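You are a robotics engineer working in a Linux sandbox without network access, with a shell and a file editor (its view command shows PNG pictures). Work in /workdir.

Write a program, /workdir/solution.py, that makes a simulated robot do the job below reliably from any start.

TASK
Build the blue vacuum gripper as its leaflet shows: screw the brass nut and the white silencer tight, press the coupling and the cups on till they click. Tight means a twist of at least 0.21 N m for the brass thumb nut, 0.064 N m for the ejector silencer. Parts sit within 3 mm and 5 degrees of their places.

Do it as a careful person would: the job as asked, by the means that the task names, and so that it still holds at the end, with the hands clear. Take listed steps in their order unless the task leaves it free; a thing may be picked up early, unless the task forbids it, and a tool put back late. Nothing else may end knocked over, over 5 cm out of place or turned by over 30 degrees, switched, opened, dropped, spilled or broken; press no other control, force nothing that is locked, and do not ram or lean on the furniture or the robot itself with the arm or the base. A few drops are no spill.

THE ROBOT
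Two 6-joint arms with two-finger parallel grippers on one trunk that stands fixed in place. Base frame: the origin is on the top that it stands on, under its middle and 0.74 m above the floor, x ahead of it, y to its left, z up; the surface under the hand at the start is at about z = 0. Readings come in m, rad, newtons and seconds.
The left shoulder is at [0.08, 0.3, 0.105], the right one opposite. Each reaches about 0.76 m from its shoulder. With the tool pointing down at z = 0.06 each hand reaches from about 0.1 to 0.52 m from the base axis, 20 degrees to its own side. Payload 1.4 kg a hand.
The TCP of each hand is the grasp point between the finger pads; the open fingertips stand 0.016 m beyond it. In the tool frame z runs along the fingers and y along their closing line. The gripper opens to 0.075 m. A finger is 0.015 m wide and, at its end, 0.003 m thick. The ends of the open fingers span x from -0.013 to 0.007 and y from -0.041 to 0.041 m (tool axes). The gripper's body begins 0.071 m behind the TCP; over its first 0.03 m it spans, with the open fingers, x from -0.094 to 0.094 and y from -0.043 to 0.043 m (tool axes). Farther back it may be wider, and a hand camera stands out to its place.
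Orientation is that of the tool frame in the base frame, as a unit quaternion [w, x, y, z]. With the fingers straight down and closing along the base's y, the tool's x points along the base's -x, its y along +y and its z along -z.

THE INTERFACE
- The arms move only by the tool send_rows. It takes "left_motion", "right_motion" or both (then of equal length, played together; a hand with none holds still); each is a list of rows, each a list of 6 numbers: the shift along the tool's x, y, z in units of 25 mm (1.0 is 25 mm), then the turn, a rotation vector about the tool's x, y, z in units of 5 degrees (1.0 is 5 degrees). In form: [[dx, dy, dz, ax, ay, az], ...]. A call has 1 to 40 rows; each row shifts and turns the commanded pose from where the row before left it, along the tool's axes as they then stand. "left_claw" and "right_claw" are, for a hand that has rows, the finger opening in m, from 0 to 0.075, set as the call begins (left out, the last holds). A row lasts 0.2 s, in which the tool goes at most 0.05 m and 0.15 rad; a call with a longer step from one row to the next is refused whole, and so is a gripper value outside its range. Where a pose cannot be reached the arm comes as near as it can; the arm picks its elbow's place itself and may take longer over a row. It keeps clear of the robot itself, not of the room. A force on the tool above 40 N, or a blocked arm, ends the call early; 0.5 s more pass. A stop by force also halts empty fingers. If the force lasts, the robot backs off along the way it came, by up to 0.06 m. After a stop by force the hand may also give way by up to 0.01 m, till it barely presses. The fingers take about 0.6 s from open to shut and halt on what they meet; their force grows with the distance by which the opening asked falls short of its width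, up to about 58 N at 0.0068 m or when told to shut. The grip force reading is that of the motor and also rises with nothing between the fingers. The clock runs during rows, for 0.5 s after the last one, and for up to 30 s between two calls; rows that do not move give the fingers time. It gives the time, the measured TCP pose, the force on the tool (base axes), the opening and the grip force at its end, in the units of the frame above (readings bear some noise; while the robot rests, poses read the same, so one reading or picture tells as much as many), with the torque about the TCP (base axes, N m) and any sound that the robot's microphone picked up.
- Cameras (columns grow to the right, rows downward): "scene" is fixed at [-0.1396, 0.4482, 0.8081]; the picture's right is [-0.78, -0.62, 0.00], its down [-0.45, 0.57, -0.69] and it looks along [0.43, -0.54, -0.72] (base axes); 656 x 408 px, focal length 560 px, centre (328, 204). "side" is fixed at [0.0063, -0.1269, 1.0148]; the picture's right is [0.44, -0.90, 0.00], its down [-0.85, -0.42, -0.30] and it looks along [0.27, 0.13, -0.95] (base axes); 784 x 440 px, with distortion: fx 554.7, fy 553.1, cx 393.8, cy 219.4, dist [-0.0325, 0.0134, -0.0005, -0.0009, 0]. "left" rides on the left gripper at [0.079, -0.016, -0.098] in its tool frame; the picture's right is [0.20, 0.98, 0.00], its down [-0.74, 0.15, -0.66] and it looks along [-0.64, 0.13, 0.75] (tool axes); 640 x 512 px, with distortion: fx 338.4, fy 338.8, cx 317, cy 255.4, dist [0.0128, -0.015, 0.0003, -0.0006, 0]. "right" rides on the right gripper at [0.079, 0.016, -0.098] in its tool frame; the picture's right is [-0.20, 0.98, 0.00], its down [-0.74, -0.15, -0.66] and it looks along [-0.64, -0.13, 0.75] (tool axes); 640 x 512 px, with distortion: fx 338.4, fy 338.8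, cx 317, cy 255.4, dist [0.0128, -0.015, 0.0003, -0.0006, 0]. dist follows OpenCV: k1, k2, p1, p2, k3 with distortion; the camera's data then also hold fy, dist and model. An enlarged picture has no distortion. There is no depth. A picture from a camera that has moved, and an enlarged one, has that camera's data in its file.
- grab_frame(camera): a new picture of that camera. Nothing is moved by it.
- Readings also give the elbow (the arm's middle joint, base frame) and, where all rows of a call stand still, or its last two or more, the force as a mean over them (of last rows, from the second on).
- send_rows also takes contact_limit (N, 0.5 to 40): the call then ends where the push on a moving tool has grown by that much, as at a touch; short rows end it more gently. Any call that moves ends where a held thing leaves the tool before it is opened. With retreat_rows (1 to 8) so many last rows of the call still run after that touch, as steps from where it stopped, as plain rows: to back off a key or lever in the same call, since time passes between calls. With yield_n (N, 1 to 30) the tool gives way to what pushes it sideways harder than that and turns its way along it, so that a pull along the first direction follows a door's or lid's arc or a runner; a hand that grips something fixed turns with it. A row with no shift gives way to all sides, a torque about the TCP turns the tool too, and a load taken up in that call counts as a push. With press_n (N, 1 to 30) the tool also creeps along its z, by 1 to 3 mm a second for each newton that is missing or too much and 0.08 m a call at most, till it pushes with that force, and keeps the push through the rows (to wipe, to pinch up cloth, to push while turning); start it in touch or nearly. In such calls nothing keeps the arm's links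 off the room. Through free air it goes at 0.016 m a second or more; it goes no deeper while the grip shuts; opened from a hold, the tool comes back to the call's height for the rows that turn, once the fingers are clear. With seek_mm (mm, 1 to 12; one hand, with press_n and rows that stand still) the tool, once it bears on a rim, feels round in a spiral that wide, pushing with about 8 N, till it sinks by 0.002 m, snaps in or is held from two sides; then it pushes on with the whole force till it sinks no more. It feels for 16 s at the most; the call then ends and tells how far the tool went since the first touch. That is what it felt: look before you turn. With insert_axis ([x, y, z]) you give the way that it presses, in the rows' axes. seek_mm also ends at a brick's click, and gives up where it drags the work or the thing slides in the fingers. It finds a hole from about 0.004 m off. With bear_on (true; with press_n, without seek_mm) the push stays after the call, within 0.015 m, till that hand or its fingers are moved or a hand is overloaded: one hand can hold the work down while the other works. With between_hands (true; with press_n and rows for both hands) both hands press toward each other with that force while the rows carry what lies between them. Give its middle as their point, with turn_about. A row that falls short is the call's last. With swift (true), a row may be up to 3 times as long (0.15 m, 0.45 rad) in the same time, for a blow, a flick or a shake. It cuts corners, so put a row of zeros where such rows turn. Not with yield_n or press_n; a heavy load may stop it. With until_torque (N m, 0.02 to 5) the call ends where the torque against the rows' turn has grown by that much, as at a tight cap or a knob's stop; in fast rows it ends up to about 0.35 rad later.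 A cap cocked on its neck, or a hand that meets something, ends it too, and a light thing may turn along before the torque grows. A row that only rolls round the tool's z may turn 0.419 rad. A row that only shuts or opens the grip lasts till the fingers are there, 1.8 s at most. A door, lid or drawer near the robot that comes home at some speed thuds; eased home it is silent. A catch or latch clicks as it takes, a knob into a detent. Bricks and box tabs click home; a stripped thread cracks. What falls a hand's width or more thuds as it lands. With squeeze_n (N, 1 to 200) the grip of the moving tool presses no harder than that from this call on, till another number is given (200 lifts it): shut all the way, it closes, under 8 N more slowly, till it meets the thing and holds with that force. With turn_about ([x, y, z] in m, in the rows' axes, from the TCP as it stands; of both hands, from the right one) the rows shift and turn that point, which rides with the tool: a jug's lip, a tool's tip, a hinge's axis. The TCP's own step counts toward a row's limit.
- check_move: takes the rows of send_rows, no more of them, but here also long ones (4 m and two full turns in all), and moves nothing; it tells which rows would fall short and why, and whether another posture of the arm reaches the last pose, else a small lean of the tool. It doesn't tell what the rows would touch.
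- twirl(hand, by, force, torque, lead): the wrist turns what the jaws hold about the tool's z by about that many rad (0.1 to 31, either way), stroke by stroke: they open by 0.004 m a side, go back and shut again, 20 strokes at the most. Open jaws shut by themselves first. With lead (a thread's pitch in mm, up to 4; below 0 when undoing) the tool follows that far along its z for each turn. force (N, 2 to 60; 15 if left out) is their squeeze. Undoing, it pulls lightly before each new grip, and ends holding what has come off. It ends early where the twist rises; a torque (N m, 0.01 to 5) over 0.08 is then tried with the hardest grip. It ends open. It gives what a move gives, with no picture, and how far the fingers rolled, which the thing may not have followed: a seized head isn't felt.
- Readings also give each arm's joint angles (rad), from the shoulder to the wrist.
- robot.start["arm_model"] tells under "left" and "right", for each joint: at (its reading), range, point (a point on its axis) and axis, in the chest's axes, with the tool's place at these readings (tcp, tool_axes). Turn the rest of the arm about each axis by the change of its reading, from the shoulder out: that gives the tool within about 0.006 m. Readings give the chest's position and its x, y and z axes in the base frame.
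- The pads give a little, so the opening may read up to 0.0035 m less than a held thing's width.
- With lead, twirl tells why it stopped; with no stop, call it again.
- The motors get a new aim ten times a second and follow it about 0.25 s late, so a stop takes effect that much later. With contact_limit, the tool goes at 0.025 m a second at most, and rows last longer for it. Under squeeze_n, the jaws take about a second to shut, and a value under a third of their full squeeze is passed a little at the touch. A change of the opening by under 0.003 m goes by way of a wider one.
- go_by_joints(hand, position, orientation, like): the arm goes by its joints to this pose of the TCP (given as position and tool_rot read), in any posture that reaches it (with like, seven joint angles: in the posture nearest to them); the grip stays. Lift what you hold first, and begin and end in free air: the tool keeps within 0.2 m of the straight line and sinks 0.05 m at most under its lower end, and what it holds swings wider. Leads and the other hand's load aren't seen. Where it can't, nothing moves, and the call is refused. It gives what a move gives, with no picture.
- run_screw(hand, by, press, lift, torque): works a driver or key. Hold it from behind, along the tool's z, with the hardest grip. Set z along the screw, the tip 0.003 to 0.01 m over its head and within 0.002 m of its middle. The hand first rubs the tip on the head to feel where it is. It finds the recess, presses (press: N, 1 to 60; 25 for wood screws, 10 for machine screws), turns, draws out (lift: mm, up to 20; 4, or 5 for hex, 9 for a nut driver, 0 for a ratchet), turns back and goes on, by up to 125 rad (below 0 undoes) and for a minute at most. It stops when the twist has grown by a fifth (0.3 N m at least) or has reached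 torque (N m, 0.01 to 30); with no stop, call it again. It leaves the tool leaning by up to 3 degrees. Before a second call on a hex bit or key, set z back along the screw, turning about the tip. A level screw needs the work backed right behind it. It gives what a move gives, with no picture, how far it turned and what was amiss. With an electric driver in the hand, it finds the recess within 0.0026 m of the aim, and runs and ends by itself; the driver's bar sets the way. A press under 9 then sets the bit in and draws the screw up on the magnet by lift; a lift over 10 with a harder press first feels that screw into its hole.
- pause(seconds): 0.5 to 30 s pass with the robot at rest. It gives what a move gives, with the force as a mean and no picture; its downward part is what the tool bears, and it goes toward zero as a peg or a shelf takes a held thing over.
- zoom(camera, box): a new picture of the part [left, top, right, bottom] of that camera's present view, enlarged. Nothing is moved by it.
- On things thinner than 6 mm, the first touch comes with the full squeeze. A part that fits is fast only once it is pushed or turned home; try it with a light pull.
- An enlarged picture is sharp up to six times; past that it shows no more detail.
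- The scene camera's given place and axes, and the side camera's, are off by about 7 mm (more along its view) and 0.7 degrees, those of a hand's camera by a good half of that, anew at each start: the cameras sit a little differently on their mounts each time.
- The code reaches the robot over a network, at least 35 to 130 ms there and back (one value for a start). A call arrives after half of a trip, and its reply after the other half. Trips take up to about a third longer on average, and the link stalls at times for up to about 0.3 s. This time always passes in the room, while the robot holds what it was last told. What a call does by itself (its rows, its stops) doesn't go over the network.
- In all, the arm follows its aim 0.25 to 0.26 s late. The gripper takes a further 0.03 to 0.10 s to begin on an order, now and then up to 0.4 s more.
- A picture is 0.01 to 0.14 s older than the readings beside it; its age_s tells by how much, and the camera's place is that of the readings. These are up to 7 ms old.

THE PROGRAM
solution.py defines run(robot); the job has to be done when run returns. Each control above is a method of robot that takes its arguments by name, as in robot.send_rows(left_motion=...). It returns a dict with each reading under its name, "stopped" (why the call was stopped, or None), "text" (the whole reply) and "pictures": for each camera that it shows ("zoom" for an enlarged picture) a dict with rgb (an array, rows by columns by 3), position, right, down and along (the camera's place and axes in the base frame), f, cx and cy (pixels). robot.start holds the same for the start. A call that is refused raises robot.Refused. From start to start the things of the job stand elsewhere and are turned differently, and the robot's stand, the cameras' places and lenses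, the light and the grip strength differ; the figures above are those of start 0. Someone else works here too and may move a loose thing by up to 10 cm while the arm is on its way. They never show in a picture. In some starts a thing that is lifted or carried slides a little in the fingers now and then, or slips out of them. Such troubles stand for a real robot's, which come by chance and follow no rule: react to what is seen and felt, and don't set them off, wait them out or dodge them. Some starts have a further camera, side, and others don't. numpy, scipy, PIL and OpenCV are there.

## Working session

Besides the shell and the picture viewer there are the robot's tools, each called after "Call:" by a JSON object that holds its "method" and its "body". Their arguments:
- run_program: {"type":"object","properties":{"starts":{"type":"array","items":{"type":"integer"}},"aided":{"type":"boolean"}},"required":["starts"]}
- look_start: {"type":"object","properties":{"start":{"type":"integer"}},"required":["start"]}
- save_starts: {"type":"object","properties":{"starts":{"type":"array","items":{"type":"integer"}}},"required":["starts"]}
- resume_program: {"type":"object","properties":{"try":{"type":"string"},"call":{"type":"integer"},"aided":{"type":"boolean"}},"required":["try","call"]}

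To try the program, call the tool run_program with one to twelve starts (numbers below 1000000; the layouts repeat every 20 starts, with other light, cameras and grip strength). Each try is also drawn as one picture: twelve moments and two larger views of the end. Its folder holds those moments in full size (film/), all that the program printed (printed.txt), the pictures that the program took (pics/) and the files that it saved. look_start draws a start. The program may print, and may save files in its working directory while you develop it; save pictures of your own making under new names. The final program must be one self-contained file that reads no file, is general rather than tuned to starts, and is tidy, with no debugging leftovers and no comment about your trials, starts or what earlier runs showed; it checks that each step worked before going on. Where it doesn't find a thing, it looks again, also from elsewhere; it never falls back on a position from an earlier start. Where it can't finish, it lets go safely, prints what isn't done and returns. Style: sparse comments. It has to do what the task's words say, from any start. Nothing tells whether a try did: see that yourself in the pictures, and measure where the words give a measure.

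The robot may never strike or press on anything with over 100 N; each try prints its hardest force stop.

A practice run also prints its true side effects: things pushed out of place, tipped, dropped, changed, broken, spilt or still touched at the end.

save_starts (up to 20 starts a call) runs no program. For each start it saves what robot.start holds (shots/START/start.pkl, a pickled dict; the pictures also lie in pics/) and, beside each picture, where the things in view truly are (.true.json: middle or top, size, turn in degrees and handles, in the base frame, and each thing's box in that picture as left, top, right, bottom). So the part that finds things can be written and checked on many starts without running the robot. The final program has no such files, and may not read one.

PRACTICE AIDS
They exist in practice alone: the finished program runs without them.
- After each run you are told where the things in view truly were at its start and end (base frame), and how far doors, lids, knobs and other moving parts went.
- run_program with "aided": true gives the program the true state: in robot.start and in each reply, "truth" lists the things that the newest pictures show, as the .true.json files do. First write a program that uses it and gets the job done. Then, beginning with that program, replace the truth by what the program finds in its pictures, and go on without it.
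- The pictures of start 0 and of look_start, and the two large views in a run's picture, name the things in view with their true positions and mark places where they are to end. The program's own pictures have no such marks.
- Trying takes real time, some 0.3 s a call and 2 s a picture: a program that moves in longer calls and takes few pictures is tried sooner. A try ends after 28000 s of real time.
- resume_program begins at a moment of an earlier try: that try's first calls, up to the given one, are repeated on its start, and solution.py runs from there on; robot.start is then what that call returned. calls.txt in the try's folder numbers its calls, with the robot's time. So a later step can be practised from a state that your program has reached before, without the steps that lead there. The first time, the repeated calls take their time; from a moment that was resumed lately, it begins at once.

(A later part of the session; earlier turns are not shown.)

View /workdir/tmp/a.png

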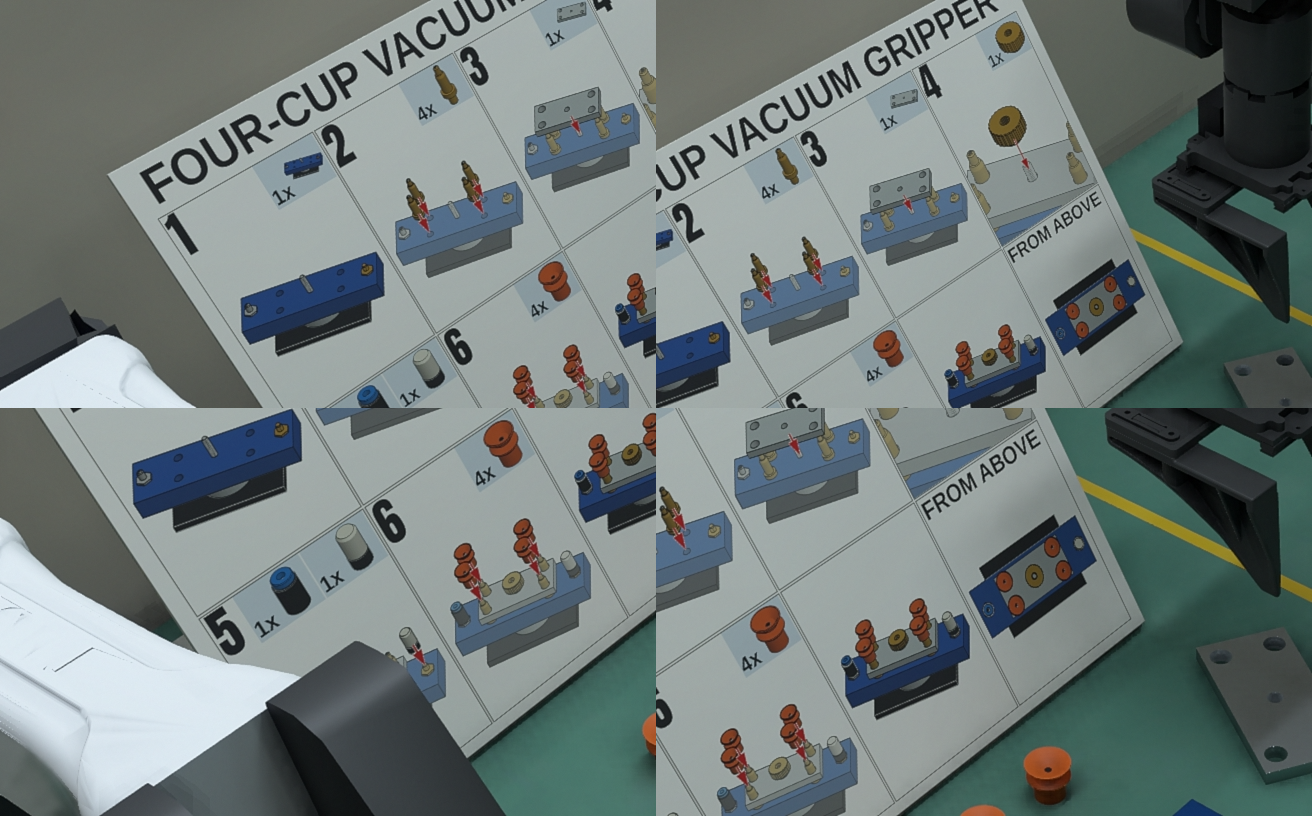

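View /workdir/tmp/b.png

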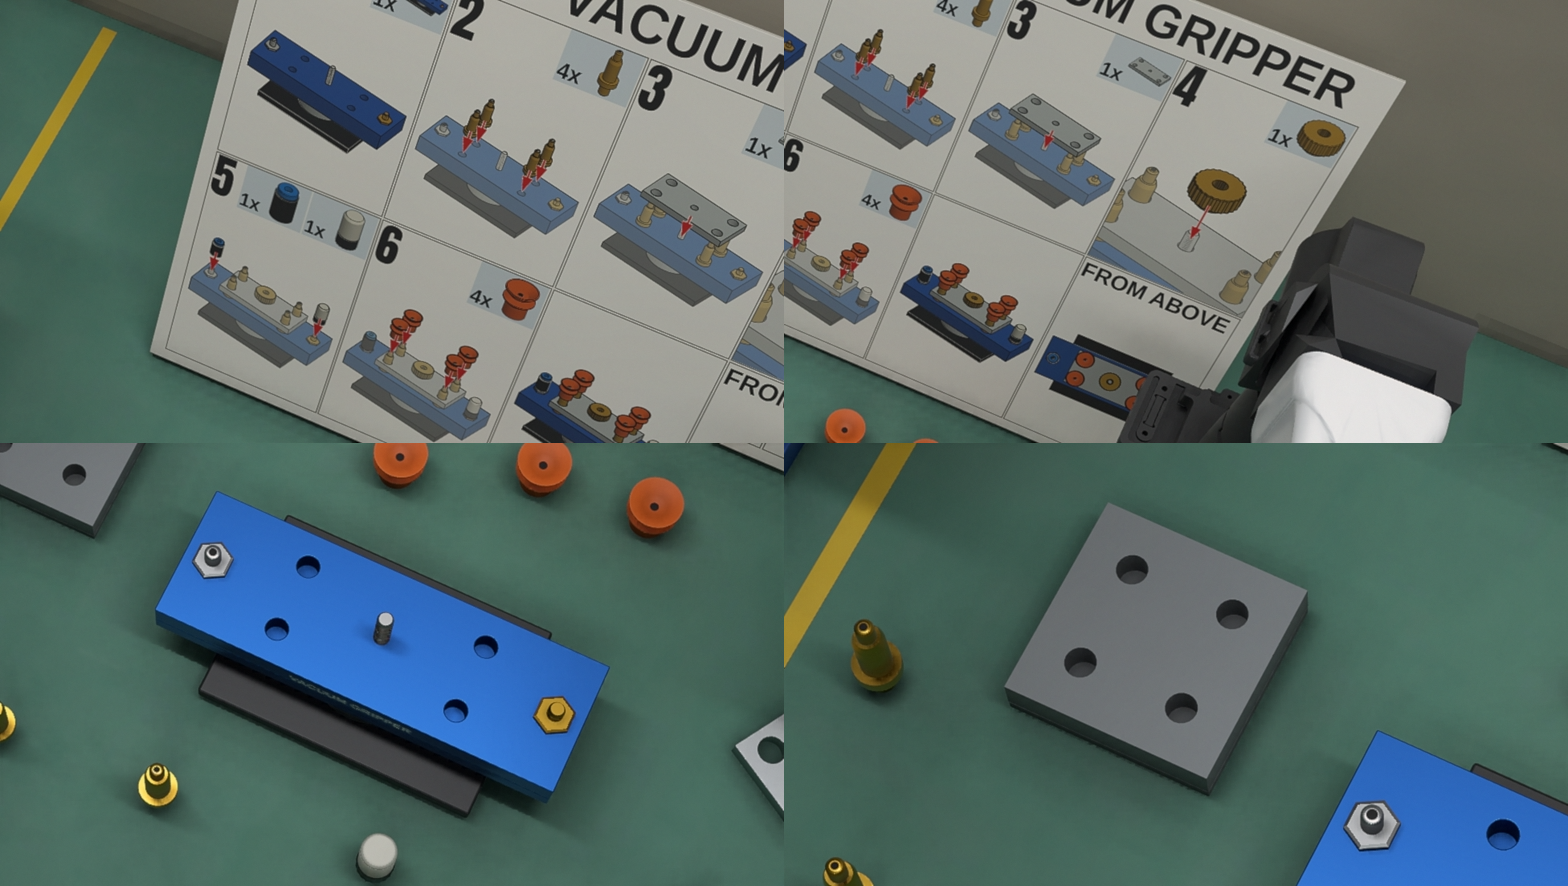

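View /workdir/tmp/sheet_side_0.png

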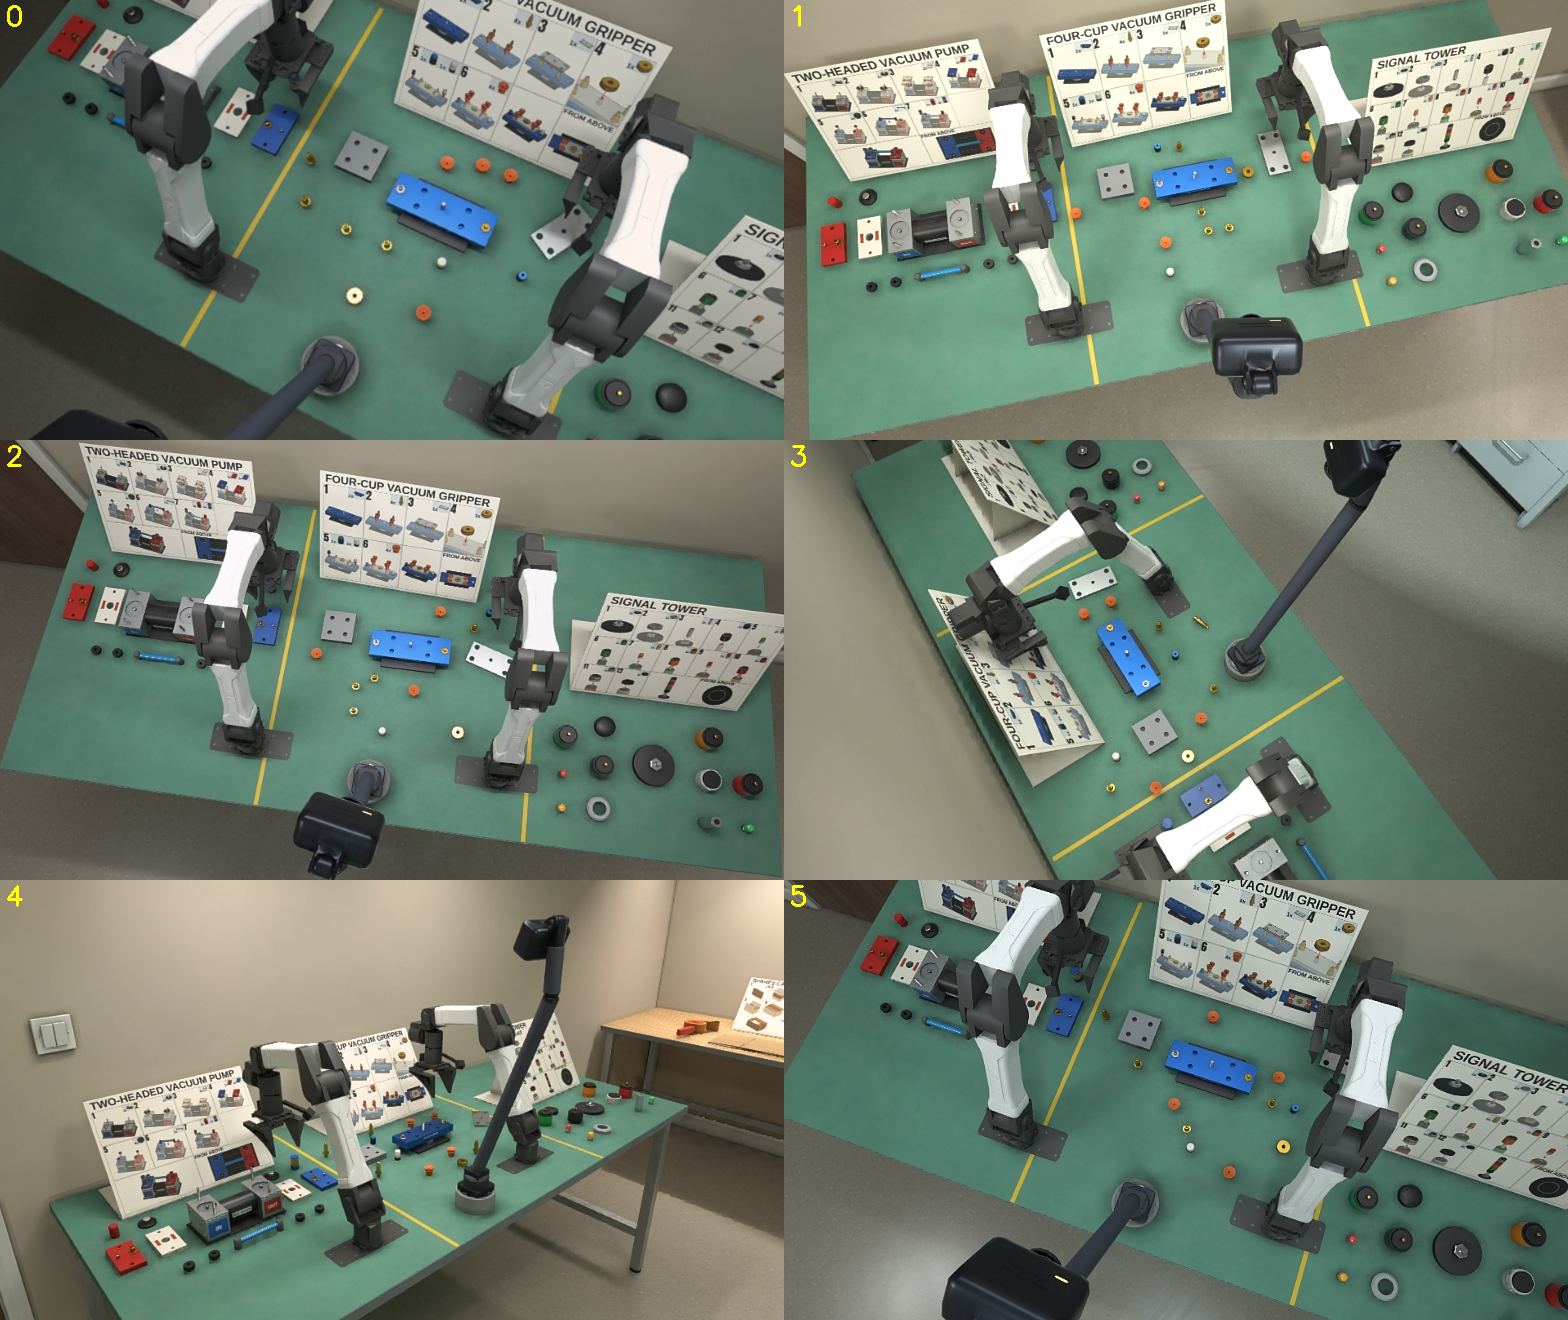

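```bash
cd /workdir; python3 -c "
import json,glob
names=set()
for i in range(20):
    T={}
    for f in glob.glob(f'shots/{i}/pics/*.true.json'):
        for t in json.load(open(f))['things']:
            T[(t['name'],tuple(t['centre']))]=t
    print(i,' '.join('%s(%d,%d,%d%s%s)'%(k[0].split()[-1][:4],k[1][0]*1000,k[1][1]*1000,k[1][2]*1000,(' y%d'%t['yaw']) if 'plate' in k[0] else '', (' T%d'%t['tilt']) if t['tilt'] else '') for k,t in sorted(T.items()) if k[0] in('cup stem','clamp plate','brass thumb nut','ejector silencer','hose coupling','suction cup')))
    names|={k[0] for k in T}
print(names)
"
```

```text
0 nut(128,21,8) plat(411,-278,5 y-31) stem(233,92,24) stem(238,10,24) stem(248,187,24) stem(329,220,24) sile(252,-95,15) coup(294,-238,12) cup(154,-104,12) cup(437,-23,12) cup(463,-87,12) cup(466,-143,12)
1 nut(339,-192,8) plat(379,-270,5 y1) stem(205,-112,24) stem(208,-61,24) stem(257,-55,24) stem(436,-37,24) sile(127,49,15) coup(449,16,12) cup(199,45,12) cup(307,76,12) cup(315,243,12) cup(346,-342,12)
2 nut(147,-196,8) plat(344,-261,5 y72) stem(165,63,24) stem(228,67,24) stem(255,24,24) stem(419,-210,24) sile(125,-14,15) coup(472,-247,12) cup(235,-77,12) cup(298,178,12) cup(454,-120,12) cup(540,-258,12)
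3 nut(244,125,8) plat(209,-394,5 y-8) stem(32,-147,8 T99) stem(103,20,24) stem(130,-190,24) stem(432,94,24) sile(386,38,15) coup(136,-104,12) cup(170,66,12) cup(199,-315,12) cup(274,-321,12) cup(345,149,12)
4 nut(160,-133,8) plat(332,-426,5 y-45) stem(180,-216,24) stem(270,88,24) stem(463,123,24) stem(480,-63,24) sile(312,-22,15) coup(441,-38,12) cup(186,-25,12) cup(222,-154,12) cup(437,-305,12) cup(454,-210,12)
5 nut(223,-263,8) plat(461,-349,5 y-94) stem(190,-48,24) stem(297,108,24) stem(308,-211,24) stem(387,223,24) sile(153,-69,15) coup(314,-263,12) cup(129,-167,12) cup(234,-3,12) cup(372,-208,12) cup(466,-19,12)
6 nut(78,-167,8) plat(236,-344,5 y150) stem(180,-17,24) stem(182,-90,24) stem(209,110,24) stem(292,160,24) sile(201,-205,15) coup(410,-96,12) cup(123,-44,12) cup(192,-142,12) cup(386,-336,12) cup(407,50,12)
7 nut(246,18,8) plat(365,-329,5 y-30) stem(158,-213,24) stem(193,-59,24) stem(203,-317,24) stem(379,-74,24) sile(273,-349,15) coup(197,-182,12) cup(45,-116,12) cup(113,-100,12) cup(205,-122,12) cup(303,-467,12)
8 nut(137,-200,8) plat(282,-410,5 y-109) stem(85,-151,24) stem(311,121,24) stem(429,-265,24) stem(473,132,24) sile(220,-313,15) coup(159,-380,12) cup(162,-80,12) cup(192,-24,12) cup(226,119,12) cup(335,-290,12)
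9 nut(388,234,8) plat(358,-368,5 y74) stem(207,27,24) stem(361,-189,24) stem(439,61,24) stem(439,251,24) sile(475,146,15) coup(166,-127,12) cup(238,-169,12) cup(309,-227,12) cup(450,-166,12) cup(479,-67,12)
10 nut(357,-222,8) plat(343,-336,5 y19) stem(181,-52,24) stem(205,102,24) stem(419,41,24) stem(474,-200,24) sile(102,-1,15) coup(434,-182,12) cup(176,-176,12) cup(269,187,12) cup(454,238,12) cup(463,-302,12)
11 nut(379,-163,8) plat(230,-297,5 y-101) stem(78,-53,24) stem(165,125,24) stem(392,-15,24) stem(399,-229,24) sile(145,-10,15) coup(174,-109,12) cup(209,41,12) cup(340,-289,12) cup(406,-280,12) cup(471,184,12)
12 nut(129,-143,8) plat(294,-286,5 y-95) stem(179,192,24) stem(305,-190,24) stem(373,-16,24) stem(412,170,24) sile(110,-230,15) coup(165,9,12) cup(158,-83,12) cup(224,121,12) cup(359,-273,12) cup(374,-124,12)
13 nut(182,-277,8) plat(349,-270,5 y-155) stem(123,-102,24) stem(197,90,24) stem(276,207,24) stem(431,64,24) sile(203,-29,15) coup(105,62,12) cup(169,-116,12) cup(226,-141,12) cup(254,90,12) cup(479,193,12)
14 nut(275,-343,8) plat(439,-288,5 y-103) stem(123,-45,24) stem(477,180,24) stem(483,77,24) stem(501,224,24) sile(447,-103,15) coup(262,-77,12) cup(179,-61,12) cup(199,-148,12) cup(230,3,12) cup(296,77,12)
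15 nut(242,-265,8) plat(349,-231,5 y106) stem(242,-112,24) stem(256,42,24) stem(424,38,24) stem(475,187,24) sile(172,-163,15) coup(144,-48,12) cup(220,88,12) cup(383,-368,12) cup(443,-104,12) cup(461,92,12)
16 nut(286,3,8) plat(387,-340,5 y-114) stem(214,-171,24) stem(242,-117,24) stem(442,-47,24) stem(458,-151,24) sile(211,75,15) coup(192,-78,12) cup(148,-95,12) cup(194,-213,12) cup(281,-337,12) cup(478,42,12)
17 nut(236,128,8) plat(331,-257,5 y-71) stem(106,-23,24) stem(248,33,24) stem(249,-79,24) stem(262,76,24) sile(304,111,15) coup(181,-238,12) cup(161,-58,12) cup(180,-117,12) cup(408,-197,12) cup(431,56,12)
18 nut(136,-220,8) plat(305,-294,5 y-21) stem(171,-62,24) stem(227,120,24) stem(327,213,24) stem(403,-27,24) sile(275,155,15) coup(436,-357,12) cup(87,-98,12) cup(141,-13,12) cup(151,-160,12) cup(419,-212,12)
19 nut(184,-254,8) plat(384,-424,5 y-11) stem(195,18,24) stem(227,-93,24) stem(426,-280,24) stem(448,103,24) sile(209,-187,15) coup(134,-252,12) cup(164,-34,12) cup(279,4,12) cup(377,-313,12) cup(472,-50,12)
{'hose coupling', 'suction cup', 'vacuum gripper leaflet', 'ejector silencer', 'clamp plate', 'valve plate', 'blue pump head', 'inlet filter', 'cup stem', 'brass thumb nut', 'pump diaphragm'}
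```

```bash
cd /workdir; python3 -c "
import pickle, cv2, numpy as np, json, glob
# top-down rectified views
def topdown(p,x0=-0.05,x1=0.65,y0=-0.55,y1=0.35,s=430):
    W=int((y1-y0)*s);H=int((x1-x0)*s)
    yy=y1-np.arange(W)/s; xx=x1-np.arange(H)/s
    X,Y=np.meshgrid(xx,yy,indexing='ij')
    P=np.stack([X,Y,0*X+0.02],-1)-p['position']
    u=P@p['right'];v=P@p['down'];w=P@p['along']
    return cv2.remap(p['rgb'][:,:,::-1],(p['f']*u/w+p['cx']).astype('f'),(p['f']*v/w+p['cy']).astype('f'),1)
ims=[]
for i in range(20):
    s=pickle.load(open(f'shots/{i}/start.pkl','rb'))
    im=topdown(s['pictures']['side' if i!=4 else 'scene']); cv2.putText(im,str(i),(5,25),0,0.9,(0,255,255),2); ims.append(im)
    for f in glob.glob(f'shots/{i}/pics/*.true.json'):
        for t in json.load(open(f))['things']:
            if 'leaflet' in t['name'] or t['tilt']: print(i,t)
cv2.imwrite('tmp/a.png',np.vstack([np.hstack(ims[k:k+4]) for k in range(0,20,4)]))
"
```

```text
3 {'name': 'cup stem', 'centre': [0.032, -0.147, 0.008], 'size': [0.018, 0.018, 0.047], 'yaw': 58.0, 'tilt': 99, 'foot_top_z': [-0.006, 0.022], 'box': [409, 176, 425, 189]}
3 {'name': 'vacuum gripper leaflet', 'centre': [0.491, -0.216, 0.133], 'size': [0.42, 0.193, 0.265], 'yaw': -89.0, 'tilt': 0, 'foot_top_z': [0.0, 0.265], 'box': [144, 149, 321, 348]}
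3 {'name': 'cup stem', 'centre': [0.032, -0.147, 0.008], 'size': [0.018, 0.018, 0.047], 'yaw': 58.0, 'tilt': 99, 'foot_top_z': [-0.006, 0.022], 'box': [436, 296, 449, 319]}
3 {'name': 'vacuum gripper leaflet', 'centre': [0.491, -0.216, 0.133], 'size': [0.42, 0.193, 0.265], 'yaw': -89.0, 'tilt': 0, 'foot_top_z': [0.0, 0.265], 'box': [185, 39, 392, 245]}
3 {'name': 'cup stem', 'centre': [0.032, -0.147, 0.008], 'size': [0.018, 0.018, 0.047], 'yaw': 58.0, 'tilt': 99, 'foot_top_z': [-0.006, 0.022]}
3 {'name': 'vacuum gripper leaflet', 'centre': [0.491, -0.216, 0.133], 'size': [0.42, 0.193, 0.265], 'yaw': -89.0, 'tilt': 0, 'foot_top_z': [0.0, 0.265], 'box': [88, 68, 644, 519]}
3 {'name': 'cup stem', 'centre': [0.032, -0.147, 0.008], 'size': [0.018, 0.018, 0.047], 'yaw': 58.0, 'tilt': 99, 'foot_top_z': [-0.006, 0.022]}
3 {'name': 'vacuum gripper leaflet', 'centre': [0.491, -0.216, 0.133], 'size': [0.42, 0.193, 0.265], 'yaw': -89.0, 'tilt': 0, 'foot_top_z': [0.0, 0.265]}
```

View /workdir/tmp/a.png

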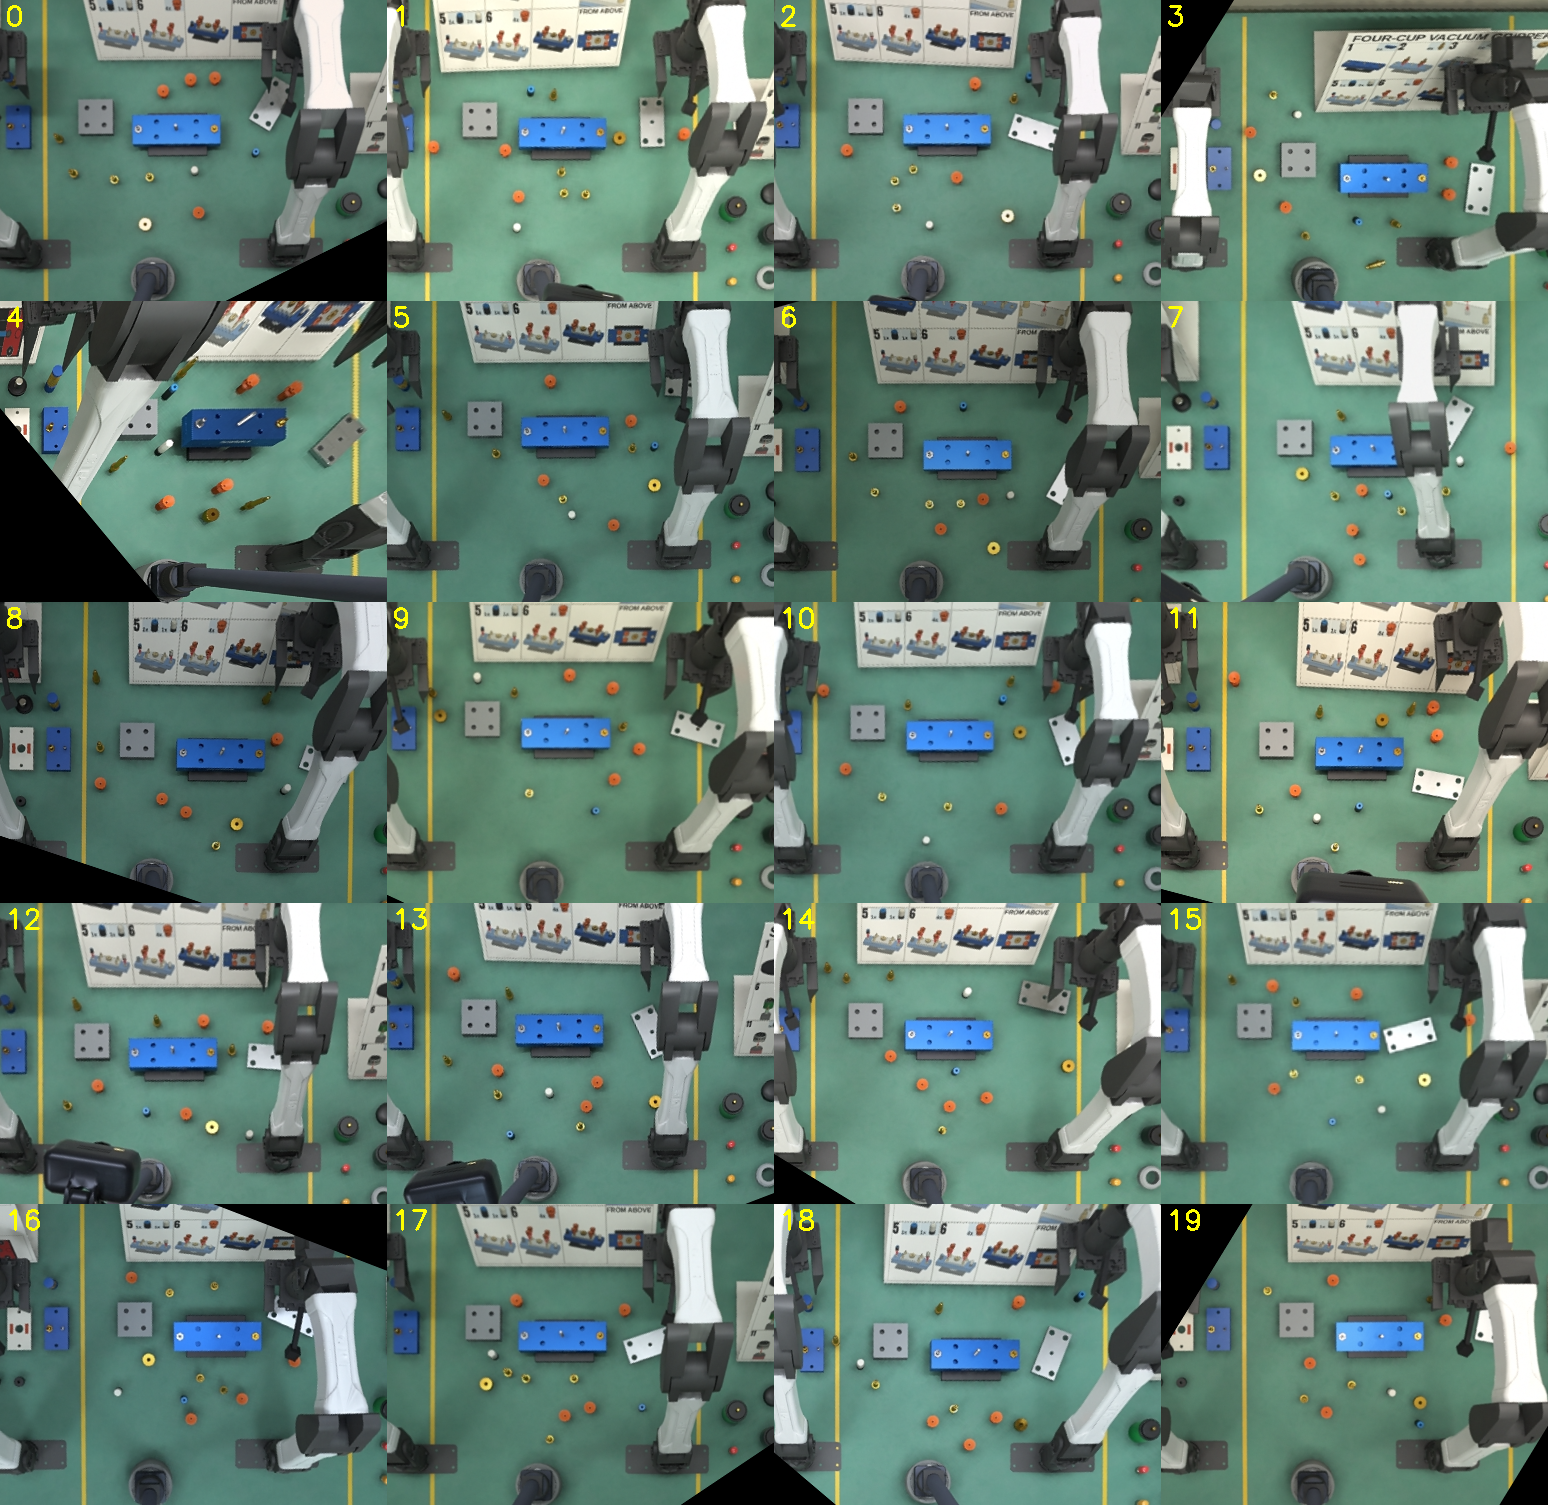

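```bash
cd /workdir; cat > solution.py <<'E'
import numpy as np, time, os, sys
from scipy.spatial.transform import Rotation as Rot
def pose(r,h):
    q=r[h+'_tool_rot']; return np.array(r[h+'_position']),Rot.from_quat([q[1],q[2],q[3],q[0]]).as_matrix()
def show(tag,r,h='right'):
    p,R=pose(r,h)
    print(tag,'t',r['t'],np.round(p*1000,1),np.round(Rot.from_matrix(R@np.diag([-1,1,-1])).as_rotvec(degrees=True),2),r[h+'_contact_force'],r[h+'_joint angles'],list(r['pictures']),r['stopped'],round(time.time()-T0,1))
def run(robot):
    global T0
    T0=time.time()
    print(os.getcwd(),sys.version,dir(robot))
    show('start',robot.start)
    r=robot.send_rows(right_motion=[[0,0,0,0,0,0]]); show('zero',r); print(r['text']); print(r.keys())
    r=robot.send_rows(right_motion=[[0,0,0,0,0,0]]); show('zero',r)
    r=robot.send_rows(right_motion=[[0,0,-1,0,0,0]]*2); show('up50',r)
    r=robot.send_rows(right_motion=[[0,0,0,0,0,0]]); show('zero',r)
    r=robot.send_rows(right_motion=[[1,1,0,0,0,0]]*6); show('x-150 y+150',r)
    r=robot.send_rows(right_motion=[[0,0,0,0,0,0]]); show('zero',r)
    for i in range(6):
        r=robot.send_rows(right_motion=[[0,0.04,0,0,0,0]]); show('y+1',r)
    for i in range(8):
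        r=robot.send_rows(right_motion=[[0,-0.04,0,0,0,0]]); show('y-1',r)
    for i in range(8):
        r=robot.send_rows(right_motion=[[0,0,0.04,0,0,0]]); show('z-1',r)
    for i in range(8):
        r=robot.send_rows(right_motion=[[-0.04,0,0,0,0,0]]); show('x+1',r)
    r=robot.pause(seconds=1); show('pause',r); print(r['text'])
    r=robot.grab_frame(camera='right'); print(r['text'], r.keys(),round(time.time()-T0,1))
    r=robot.zoom(camera='right',box=[200,100,440,292]); print(r['text'],round(time.time()-T0,1))
    r=robot.check_move(right_motion=[[0,0,-20,0,0,0]]); print(r,round(time.time()-T0,1))
    r=robot.check_move(right_motion=[[0,0,-1,0,0,0]]); print(r)
    r=robot.send_rows(right_motion=[[0,0,0,0,0,0]]*4,right_claw=0); show('shut',r); print(r['text'])
    for box in ([250,0,450,125],):
        robot.zoom(camera='scene',box=box)
    robot.zoom(camera='side',box=[400,150,650,290])
E
```

```text
(no output)
```

Call:
{"method": "run_program", "body": {"starts": [0]}}

```text
start 0: the program ran to its end; ended at 33 s after 44 calls; force stops 0; side effects: none; picture: runs/003_start0/film.png
truly, at the start (base frame, m): cup stem middle [0.329, 0.22, 0.024], turned -32.0 degrees; cup stem middle [0.233, 0.092, 0.024], turned 35.0 degrees; cup stem middle [0.248, 0.187, 0.024], turned -68.0 degrees; cup stem middle [0.238, 0.01, 0.024], turned 177.0 degrees; clamp plate middle [0.411, -0.278, 0.005], turned -31.0 degrees; brass thumb nut middle [0.128, 0.021, 0.008], turned 23.0 degrees; ejector silencer middle [0.252, -0.095, 0.015], turned -82.0 degrees; hose coupling middle [0.294, -0.238, 0.012], turned 178.0 degrees; suction cup middle [0.437, -0.023, 0.012], turned 27.0 degrees; suction cup middle [0.463, -0.087, 0.012], turned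 170.0 degrees; suction cup middle [0.154, -0.104, 0.012], turned 117.0 degrees; suction cup middle [0.466, -0.143, 0.012], turned -65.0 degrees; blue pump head middle [0.36, 0.32, 0.013], turned -90.0 degrees; inlet filter middle [0.465, 0.33, 0.02], turned -90.0 degrees; valve plate middle [0.36, 0.408, 0.005], turned -90.0 degrees; pump diaphragm middle [0.468, 0.405, 0.007], turned -90.0 degrees
truly, at the end (base frame, m): cup stem middle [0.329, 0.22, 0.024], turned -32.0 degrees; cup stem middle [0.233, 0.092, 0.024], turned 35.0 degrees; cup stem middle [0.248, 0.187, 0.024], turned -68.0 degrees; cup stem middle [0.238, 0.01, 0.024], turned 177.0 degrees; clamp plate middle [0.411, -0.278, 0.005], turned -31.0 degrees; brass thumb nut middle [0.128, 0.021, 0.008], turned 23.0 degrees; ejector silencer middle [0.252, -0.095, 0.015], turned -82.0 degrees; hose coupling middle [0.294, -0.238, 0.012], turned 178.0 degrees; suction cup middle [0.437, -0.023, 0.012], turned 27.0 degrees; suction cup middle [0.463, -0.087, 0.012], turned 170.0 degrees; suction cup middle [0.154, -0.104, 0.012], turned 117.0 degrees; suction cup middle [0.466, -0.143, 0.012], turned -65.0 degrees; blue pump head middle [0.36, 0.32, 0.013], turned -90.0 degrees; inlet filter middle [0.465, 0.33, 0.02], turned -90.0 degrees; valve plate middle [0.36, 0.408, 0.005], turned -90.0 degrees; gripper body middle [0.34, -0.055, 0.035], turned -90.0 degrees
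0.46] [-2.5, -1.5, -0.3] [0.56, 0.054, 0.0, 1.717, 1.395, 1.553, 0.569] [] None 27.1
t: 30.5
left_position: [0.3928, 0.2948, 0.1161]
left_tool_rot: [-0.016, -0.001, 1.0, -0.004]
left_contact_force: [-0.4, -0.2, -0.3]
left_mean force: [0.01, -0.02, -0.01]
left_moment: [0.01, -0.03, -0.02]
left_grip_width: 0.075
left_finger_force: 0.1
left_joint angles: [0.009, 0.438, 0.0, 1.328, 1.405, 1.562, 0.01]
left_elbow: [0.1945, 0.2989, 0.3442]
right_position: [0.2522, -0.1486, 0.1394]
right_tool_rot: [-0.015, 0.004, 1.0, 0.0]
right_contact_force: [-2.5, -1.5, -0.3]
right_mean force: [-2.84, -0.83, -1.22]
right_moment: [-0.05, 0.04, -0.07]
right_grip_width: 0.075
right_finger_force: 0.0
right_joint angles: [0.56, 0.054, 0.0, 1.717, 1.395, 1.553, 0.569]
right_elbow: [0.0888, -0.2839, 0.3685]
chest position: [0.0001, 0.0001, 0.1049]
chest axes: [[1.0, 0.0, 0.0], [0.0, 1.0, 0.0], [0.0, 0.0, 1.0]]
taken dict_keys(['stopped', 'text', 'taken', 'pictures']) 28.7
2.67 times; it has an f, cx and cy of its own 29.9
{'stopped': None, 'text': 'right hand would fall short: row 1 (row 1: joint 4 at its end (1 is at the shoulder); short by 0.464 m and 0.0 rad; no clear posture reaches the last pose from here)', 'right hand would fall short': 'row 1 (row 1: joint 4 at its end (1 is at the shoulder); short by 0.464 m and 0.0 rad; no clear posture reaches the last pose from here)', 'pictures': {}} 30.2
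{'stopped': None, 'text': 'every row is in reach', 'every row is in reach': '', 'pictures': {}}
shut t 32.5 [ 252.6 -148.5  139.6] [ 0.11  1.6  -0.34] [-2.3, -1.2, -0.9] [0.559, 0.054, 0.0, 1.717, 1.393, 1.553, 0.565] [] None 31.3
t: 32.5
left_position: [0.3928, 0.2948, 0.1161]
left_tool_rot: [-0.016, -0.001, 1.0, -0.004]
left_contact_force: [0.4, 0.1, -0.4]
left_mean force: [0.01, 0.02, 0.09]
left_moment: [0.01, -0.02, 0.02]
left_grip_width: 0.075
left_finger_force: 0.0
left_joint angles: [0.009, 0.438, 0.0, 1.328, 1.405, 1.562, 0.01]
left_elbow: [0.1945, 0.2989, 0.3442]
right_position: [0.2526, -0.1485, 0.1396]
right_tool_rot: [-0.014, 0.003, 1.0, 0.001]
right_contact_force: [-2.3, -1.2, -0.9]
right_mean force: [-1.9, -0.64, -1.07]
right_moment: [-0.01, 0.02, -0.01]
right_grip_width: 0.0
right_finger_force: 43.5
right_joint angles: [0.559, 0.054, 0.0, 1.717, 1.393, 1.553, 0.565]
right_elbow: [0.0888, -0.2839, 0.3685]
right joints allow a turn about the tool's z of: [1.396, -2.793]
chest position: [0.0001, 0.0001, 0.1049]
chest axes: [[1.0, 0.0, 0.0], [0.0, 1.0, 0.0], [0.0, 0.0, 1.0]]
```

```bash
cd /workdir; d=$(ls -d runs/* | tail -1); cat $d/printed.txt; ls $d/pics | grep png | tr '\n' ' '
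```

```text
/workdir/runs/003_start0 3.13.15 (main, Aug  5 2026, 12:25:43) [GCC 15.3.0] ['Refused', '__class__', '__delattr__', '__dict__', '__dir__', '__doc__', '__eq__', '__firstlineno__', '__format__', '__ge__', '__getattr__', '__getattribute__', '__getstate__', '__gt__', '__hash__', '__init__', '__init_subclass__', '__le__', '__lt__', '__module__', '__ne__', '__new__', '__reduce__', '__reduce_ex__', '__repr__', '__setattr__', '__sizeof__', '__static_attributes__', '__str__', '__subclasshook__', '__weakref__', '_answer', '_n', 'start']
start t 0.0 [ 398.7 -295.2  121.1] [ 0.46  1.26 -0.23] [0.0, -0.1, 0.5] [0.009, 0.456, 0.0, 1.283, 1.424, 1.564, 0.012] ['scene', 'right', 'left', 'side'] None 0.0
zero t 0.8 [ 398.7 -295.   121.1] [ 0.46  1.26 -0.23] [0.2, -0.3, 0.3] [0.009, 0.456, 0.0, 1.283, 1.422, 1.562, 0.012] [] None 0.7
t: 0.8
left_position: [0.3928, 0.2947, 0.1161]
left_tool_rot: [-0.016, -0.001, 1.0, -0.004]
left_contact_force: [0.0, 0.3, 0.0]
left_mean force: [0.3, 0.2, -0.03]
left_moment: [0.0, 0.0, 0.02]
left_grip_width: 0.075
left_finger_force: 0.1
left_joint angles: [0.009, 0.438, 0.0, 1.328, 1.405, 1.562, 0.01]
left_elbow: [0.1945, 0.2989, 0.3442]
right_position: [0.3987, -0.295, 0.1211]
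right_tool_rot: [-0.011, 0.002, 1.0, 0.004]
right_contact_force: [0.2, -0.3, 0.3]
right_mean force: [-0.31, 0.4, -0.26]
right_moment: [0.01, 0.01, -0.02]
right_grip_width: 0.075
right_finger_force: 0.0
right_joint angles: [0.009, 0.456, 0.0, 1.283, 1.422, 1.562, 0.012]
right_elbow: [0.1975, -0.2979, 0.3436]
right joints allow a turn about the tool's z of: [2.094, -2.094]
chest position: [0.0001, 0.0001, 0.1049]
chest axes: [[1.0, 0.0, 0.0], [0.0, 1.0, 0.0], [0.0, 0.0, 1.0]]
dict_keys(['stopped', 'text', 't', 'left_position', 'left_tool_rot', 'left_contact_force', 'left_mean force', 'left_moment', 'left_grip_width', 'left_finger_force', 'left_joint angles', 'left_elbow', 'right_position', 'right_tool_rot', 'right_contact_force', 'right_mean force', 'right_moment', 'right_grip_width', 'right_finger_force', 'right_joint angles', 'right_elbow', "right joints allow a turn about the tool's z of", 'chest position', 'chest axes', 'pictures'])
zero t 1.6 [ 398.7 -295.   121.1] [ 0.46  1.26 -0.23] [0.2, -0.5, -0.5] [0.009, 0.456, 0.0, 1.283, 1.422, 1.562, 0.012] [] None 1.3
up50 t 2.5 [ 400.7 -295.   148.4] [ 0.46  0.23 -0.23] [-3.2, -0.8, -1.8] [0.009, 0.463, 0.0, 1.161, 1.522, 1.562, 0.012] [] None 2.2
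zero t 3.3 [ 400.7 -295.   148.4] [ 0.46  0.23 -0.23] [-3.0, 1.2, -2.3] [0.009, 0.463, 0.0, 1.161, 1.522, 1.562, 0.012] [] None 2.8
x-150 y+150 t 5.0 [ 252.3 -145.1  150. ] [0.   1.83 0.  ] [4.0, 2.1, 1.4] [0.571, 0.066, 0.0, 1.663, 1.438, 1.555, 0.571] [] None 3.9
zero t 5.8 [ 252.  -144.9  150. ] [0.   1.83 0.  ] [3.3, 0.6, 0.8] [0.572, 0.066, 0.0, 1.663, 1.438, 1.553, 0.572] [] None 5.0
y+1 t 6.6 [ 251.8 -144.7  150. ] [0.   1.83 0.  ] [2.6, 1.7, 1.3] [0.572, 0.065, 0.0, 1.665, 1.438, 1.553, 0.572] [] None 5.7
y+1 t 7.3 [ 249.9 -144.1  148.7] [-0.11  1.95  0.  ] [3.8, 2.2, 1.8] [0.578, 0.065, 0.0, 1.672, 1.435, 1.553, 0.578] [] None 6.3
y+1 t 8.1 [ 249.  -142.8  147.8] [-0.23  1.95  0.  ] [3.0, 1.0, 1.7] [0.583, 0.063, 0.0, 1.677, 1.433, 1.553, 0.583] [] None 7.0
y+1 t 8.8 [ 249.  -142.8  147.8] [-0.23  1.95  0.  ] [2.2, 1.0, 1.3] [0.583, 0.063, 0.0, 1.677, 1.433, 1.553, 0.583] [] None 7.6
y+1 t 9.6 [ 248.7 -142.3  147.8] [-0.23  1.95  0.  ] [1.4, -0.1, 1.3] [0.585, 0.063, 0.0, 1.677, 1.433, 1.553, 0.585] [] None 8.1
y+1 t 10.6 [ 248.2 -141.9  147.6] [-0.23  1.95  0.  ] [2.2, 0.2, 1.8] [0.588, 0.063, 0.0, 1.677, 1.433, 1.553, 0.588] [] None 9.1
y-1 t 11.3 [ 248.2 -141.9  147.6] [-0.23  1.95  0.  ] [2.4, 0.7, 0.8] [0.588, 0.063, 0.0, 1.677, 1.433, 1.553, 0.588] [] None 10.1
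y-1 t 12.1 [ 248.5 -141.9  147.1] [-0.11  1.95  0.  ] [2.7, 1.0, 2.0] [0.586, 0.063, 0.0, 1.681, 1.428, 1.553, 0.586] [] None 10.8
y-1 t 12.9 [ 249.  -142.5  147.3] [-0.11  1.95 -0.23] [2.7, 0.7, 1.2] [0.585, 0.063, 0.0, 1.679, 1.429, 1.553, 0.586] [] None 11.4
y-1 t 13.6 [ 248.6 -143.4  146.8] [-0.11  1.95 -0.23] [3.3, 2.3, 1.7] [0.583, 0.059, 0.0, 1.686, 1.426, 1.553, 0.586] [] None 12.1
y-1 t 14.4 [ 248.8 -143.9  147.2] [-0.11  1.83 -0.34] [2.1, 1.7, 1.8] [0.581, 0.056, 0.0, 1.686, 1.426, 1.553, 0.585] [] None 12.7
y-1 t 15.2 [ 248.1 -144.9  147.5] [ 0.    1.83 -0.46] [2.2, 2.2, 1.2] [0.578, 0.052, 0.0, 1.689, 1.426, 1.553, 0.585] [] None 13.3
y-1 t 15.9 [ 248.2 -145.4  147. ] [-0.11  1.83 -0.46] [1.5, 1.9, 1.2] [0.576, 0.052, 0.0, 1.691, 1.426, 1.553, 0.583] [] None 13.9
y-1 t 16.7 [ 249.  -146.2  147. ] [-0.11  1.83 -0.46] [3.0, 2.5, 1.2] [0.572, 0.052, 0.0, 1.691, 1.426, 1.553, 0.579] [] None 15.0
z-1 t 17.4 [ 249.  -146.2  147. ] [-0.11  1.83 -0.46] [2.4, 2.1, 1.4] [0.572, 0.052, 0.0, 1.691, 1.426, 1.553, 0.579] [] None 15.7
z-1 t 18.2 [ 248.6 -147.   144.9] [-0.23  1.95 -0.34] [2.4, 2.9, 1.1] [0.571, 0.052, 0.0, 1.7, 1.421, 1.553, 0.578] [] None 16.2
z-1 t 19.0 [ 247.6 -147.4  144.2] [-0.23  1.95 -0.34] [2.9, 2.3, 1.2] [0.571, 0.049, 0.0, 1.707, 1.417, 1.553, 0.578] [] None 16.9
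z-1 t 19.7 [ 247.5 -147.4  143.5] [-0.23  1.95 -0.34] [2.0, 1.9, 0.9] [0.572, 0.049, 0.0, 1.709, 1.415, 1.553, 0.578] [] None 17.5
z-1 t 20.5 [ 247.3 -147.   142. ] [-0.23  1.95 -0.34] [2.0, 1.8, 1.5] [0.574, 0.047, 0.0, 1.717, 1.408, 1.553, 0.579] [] None 18.1
z-1 t 21.2 [ 247.9 -146.7  141. ] [-0.11  1.95 -0.34] [1.7, 2.4, 1.2] [0.574, 0.049, 0.0, 1.719, 1.403, 1.553, 0.579] [] None 18.7
z-1 t 22.0 [ 248.  -146.6  141. ] [-0.11  1.95 -0.34] [2.1, 1.4, 1.0] [0.574, 0.049, 0.0, 1.719, 1.401, 1.553, 0.579] [] None 19.9
z-1 t 22.8 [ 248.3 -146.7  139.5] [ 0.    1.83 -0.34] [1.4, 1.2, 2.2] [0.572, 0.049, 0.0, 1.724, 1.395, 1.553, 0.578] [] None 20.5
x+1 t 23.6 [ 248.4 -146.9  139.5] [ 0.    1.83 -0.46] [1.5, 1.6, 1.1] [0.572, 0.049, 0.0, 1.724, 1.396, 1.553, 0.578] [] None 21.0
x+1 t 24.4 [ 248.4 -146.9  139.5] [ 0.    1.83 -0.46] [0.0, -0.2, 1.2] [0.572, 0.049, 0.0, 1.724, 1.396, 1.553, 0.578] [] None 21.6
x+1 t 25.1 [ 248.6 -147.1  139.5] [ 0.    1.83 -0.46] [-1.2, -0.4, -1.0] [0.571, 0.049, 0.0, 1.724, 1.396, 1.553, 0.578] [] None 22.4
x+1 t 25.9 [ 248.7 -147.1  139.6] [ 0.    1.83 -0.46] [-0.7, 0.3, -0.6] [0.571, 0.049, 0.0, 1.724, 1.396, 1.553, 0.578] [] None 23.1
x+1 t 26.6 [ 248.8 -147.2  139.6] [ 0.    1.83 -0.46] [-0.6, 0.3, -0.6] [0.571, 0.049, 0.0, 1.724, 1.396, 1.553, 0.576] [] None 23.7
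x+1 t 27.4 [ 250.3 -148.3  139.5] [ 0.    1.83 -0.46] [-2.3, -0.5, 0.1] [0.564, 0.049, 0.0, 1.724, 1.395, 1.553, 0.572] [] None 24.8
x+1 t 28.1 [ 250.8 -149.1  139.6] [ 0.    1.83 -0.46] [-2.2, -0.7, -0.1] [0.56, 0.049, 0.0, 1.723, 1.395, 1.553, 0.569] [] None 25.5
x+1 t 28.9 [ 252.1 -148.6  139.3] [ 0.    1.72 -0.46] [-3.2, -0.6, -0.6] [0.56, 0.054, 0.0, 1.719, 1.395, 1.553, 0.569] [] None 26.0
pause t 30.5 [ 252.2 -148.6  139.4] [ 0.    1.72 -0.46] [-2.5, -1.5, -0.3] [0.56, 0.054, 0.0, 1.717, 1.395, 1.553, 0.569] [] None 27.1
t: 30.5
left_position: [0.3928, 0.2948, 0.1161]
left_tool_rot: [-0.016, -0.001, 1.0, -0.004]
left_contact_force: [-0.4, -0.2, -0.3]
left_mean force: [0.01, -0.02, -0.01]
left_moment: [0.01, -0.03, -0.02]
left_grip_width: 0.075
left_finger_force: 0.1
left_joint angles: [0.009, 0.438, 0.0, 1.328, 1.405, 1.562, 0.01]
left_elbow: [0.1945, 0.2989, 0.3442]
right_position: [0.2522, -0.1486, 0.1394]
right_tool_rot: [-0.015, 0.004, 1.0, 0.0]
right_contact_force: [-2.5, -1.5, -0.3]
right_mean force: [-2.84, -0.83, -1.22]
right_moment: [-0.05, 0.04, -0.07]
right_grip_width: 0.075
right_finger_force: 0.0
right_joint angles: [0.56, 0.054, 0.0, 1.717, 1.395, 1.553, 0.569]
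right_elbow: [0.0888, -0.2839, 0.3685]
chest position: [0.0001, 0.0001, 0.1049]
chest axes: [[1.0, 0.0, 0.0], [0.0, 1.0, 0.0], [0.0, 0.0, 1.0]]
taken dict_keys(['stopped', 'text', 'taken', 'pictures']) 28.7
2.67 times; it has an f, cx and cy of its own 29.9
{'stopped': None, 'text': 'right hand would fall short: row 1 (row 1: joint 4 at its end (1 is at the shoulder); short by 0.464 m and 0.0 rad; no clear posture reaches the last pose from here)', 'right hand would fall short': 'row 1 (row 1: joint 4 at its end (1 is at the shoulder); short by 0.464 m and 0.0 rad; no clear posture reaches the last pose from here)', 'pictures': {}} 30.2
{'stopped': None, 'text': 'every row is in reach', 'every row is in reach': '', 'pictures': {}}
shut t 32.5 [ 252.6 -148.5  139.6] [ 0.11  1.6  -0.34] [-2.3, -1.2, -0.9] [0.559, 0.054, 0.0, 1.717, 1.393, 1.553, 0.565] [] None 31.3
t: 32.5
left_position: [0.3928, 0.2948, 0.1161]
left_tool_rot: [-0.016, -0.001, 1.0, -0.004]
left_contact_force: [0.4, 0.1, -0.4]
left_mean force: [0.01, 0.02, 0.09]
left_moment: [0.01, -0.02, 0.02]
left_grip_width: 0.075
left_finger_force: 0.0
left_joint angles: [0.009, 0.438, 0.0, 1.328, 1.405, 1.562, 0.01]
left_elbow: [0.1945, 0.2989, 0.3442]
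right_position: [0.2526, -0.1485, 0.1396]
right_tool_rot: [-0.014, 0.003, 1.0, 0.001]
right_contact_force: [-2.3, -1.2, -0.9]
right_mean force: [-1.9, -0.64, -1.07]
right_moment: [-0.01, 0.02, -0.01]
right_grip_width: 0.0
right_finger_force: 43.5
right_joint angles: [0.559, 0.054, 0.0, 1.717, 1.393, 1.553, 0.565]
right_elbow: [0.0888, -0.2839, 0.3685]
right joints allow a turn about the tool's z of: [1.396, -2.793]
chest position: [0.0001, 0.0001, 0.1049]
chest axes: [[1.0, 0.0, 0.0], [0.0, 1.0, 0.0], [0.0, 0.0, 1.0]]
000_left.png 000_right.png 000_scene.png 000_side.png 043_right.png 044_zoom.png 049_zoom.png 050_zoom.png 
```

```bash
cd /workdir; python3 -c "
import cv2, numpy as np
d='runs/003_start0/pics/'
a=cv2.imread(d+'043_right.png');b=cv2.imread(d+'044_zoom.png');c=cv2.imread(d+'049_zoom.png');e=cv2.imread(d+'050_zoom.png')
print(a.shape,b.shape,c.shape,e.shape)
o=np.zeros((512+443,1440,3),np.uint8)
o[:512,:640]=a;o[:b.shape[0],640:640+b.shape[1]]=b;o[512:512+408,:656]=c;o[512:,656:]=e
cv2.imwrite('tmp/a.png',o)
"; cat runs/003_start0/pics/043_right.json runs/003_start0/pics/044_zoom.json; ls runs/003_start0/pics
```

```text
(512, 640, 3) (512, 640, 3) (408, 656, 3) (443, 784, 3)
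{"position": [0.1769, -0.1317, 0.2397], "right": [0.2133, 0.9769, -0.0053], "down": [0.7567, -0.1617, 0.6335], "along": [0.618, -0.1392, -0.7738], "f": 338.4, "cx": 317.0, "cy": 255.4, "fy": 338.8, "dist": [0.0128, -0.015, 0.0003, -0.0006, 0], "model": "radial", "age_s": 0.024}{"position": [0.1769, -0.1317, 0.2397], "right": [0.2133, 0.9769, -0.0053], "down": [0.7567, -0.1617, 0.6335], "along": [0.6181, -0.1392, -0.7738], "f": 903.8, "cx": 311.7, "cy": 414.0, "age_s": 0.027}000_left.json
000_left.png
000_right.json
000_right.png
000_scene.json
000_scene.png
000_side.json
000_side.png
043_right.json
043_right.png
044_zoom.json
044_zoom.png
049_zoom.json
049_zoom.png
050_zoom.json
050_zoom.png
```

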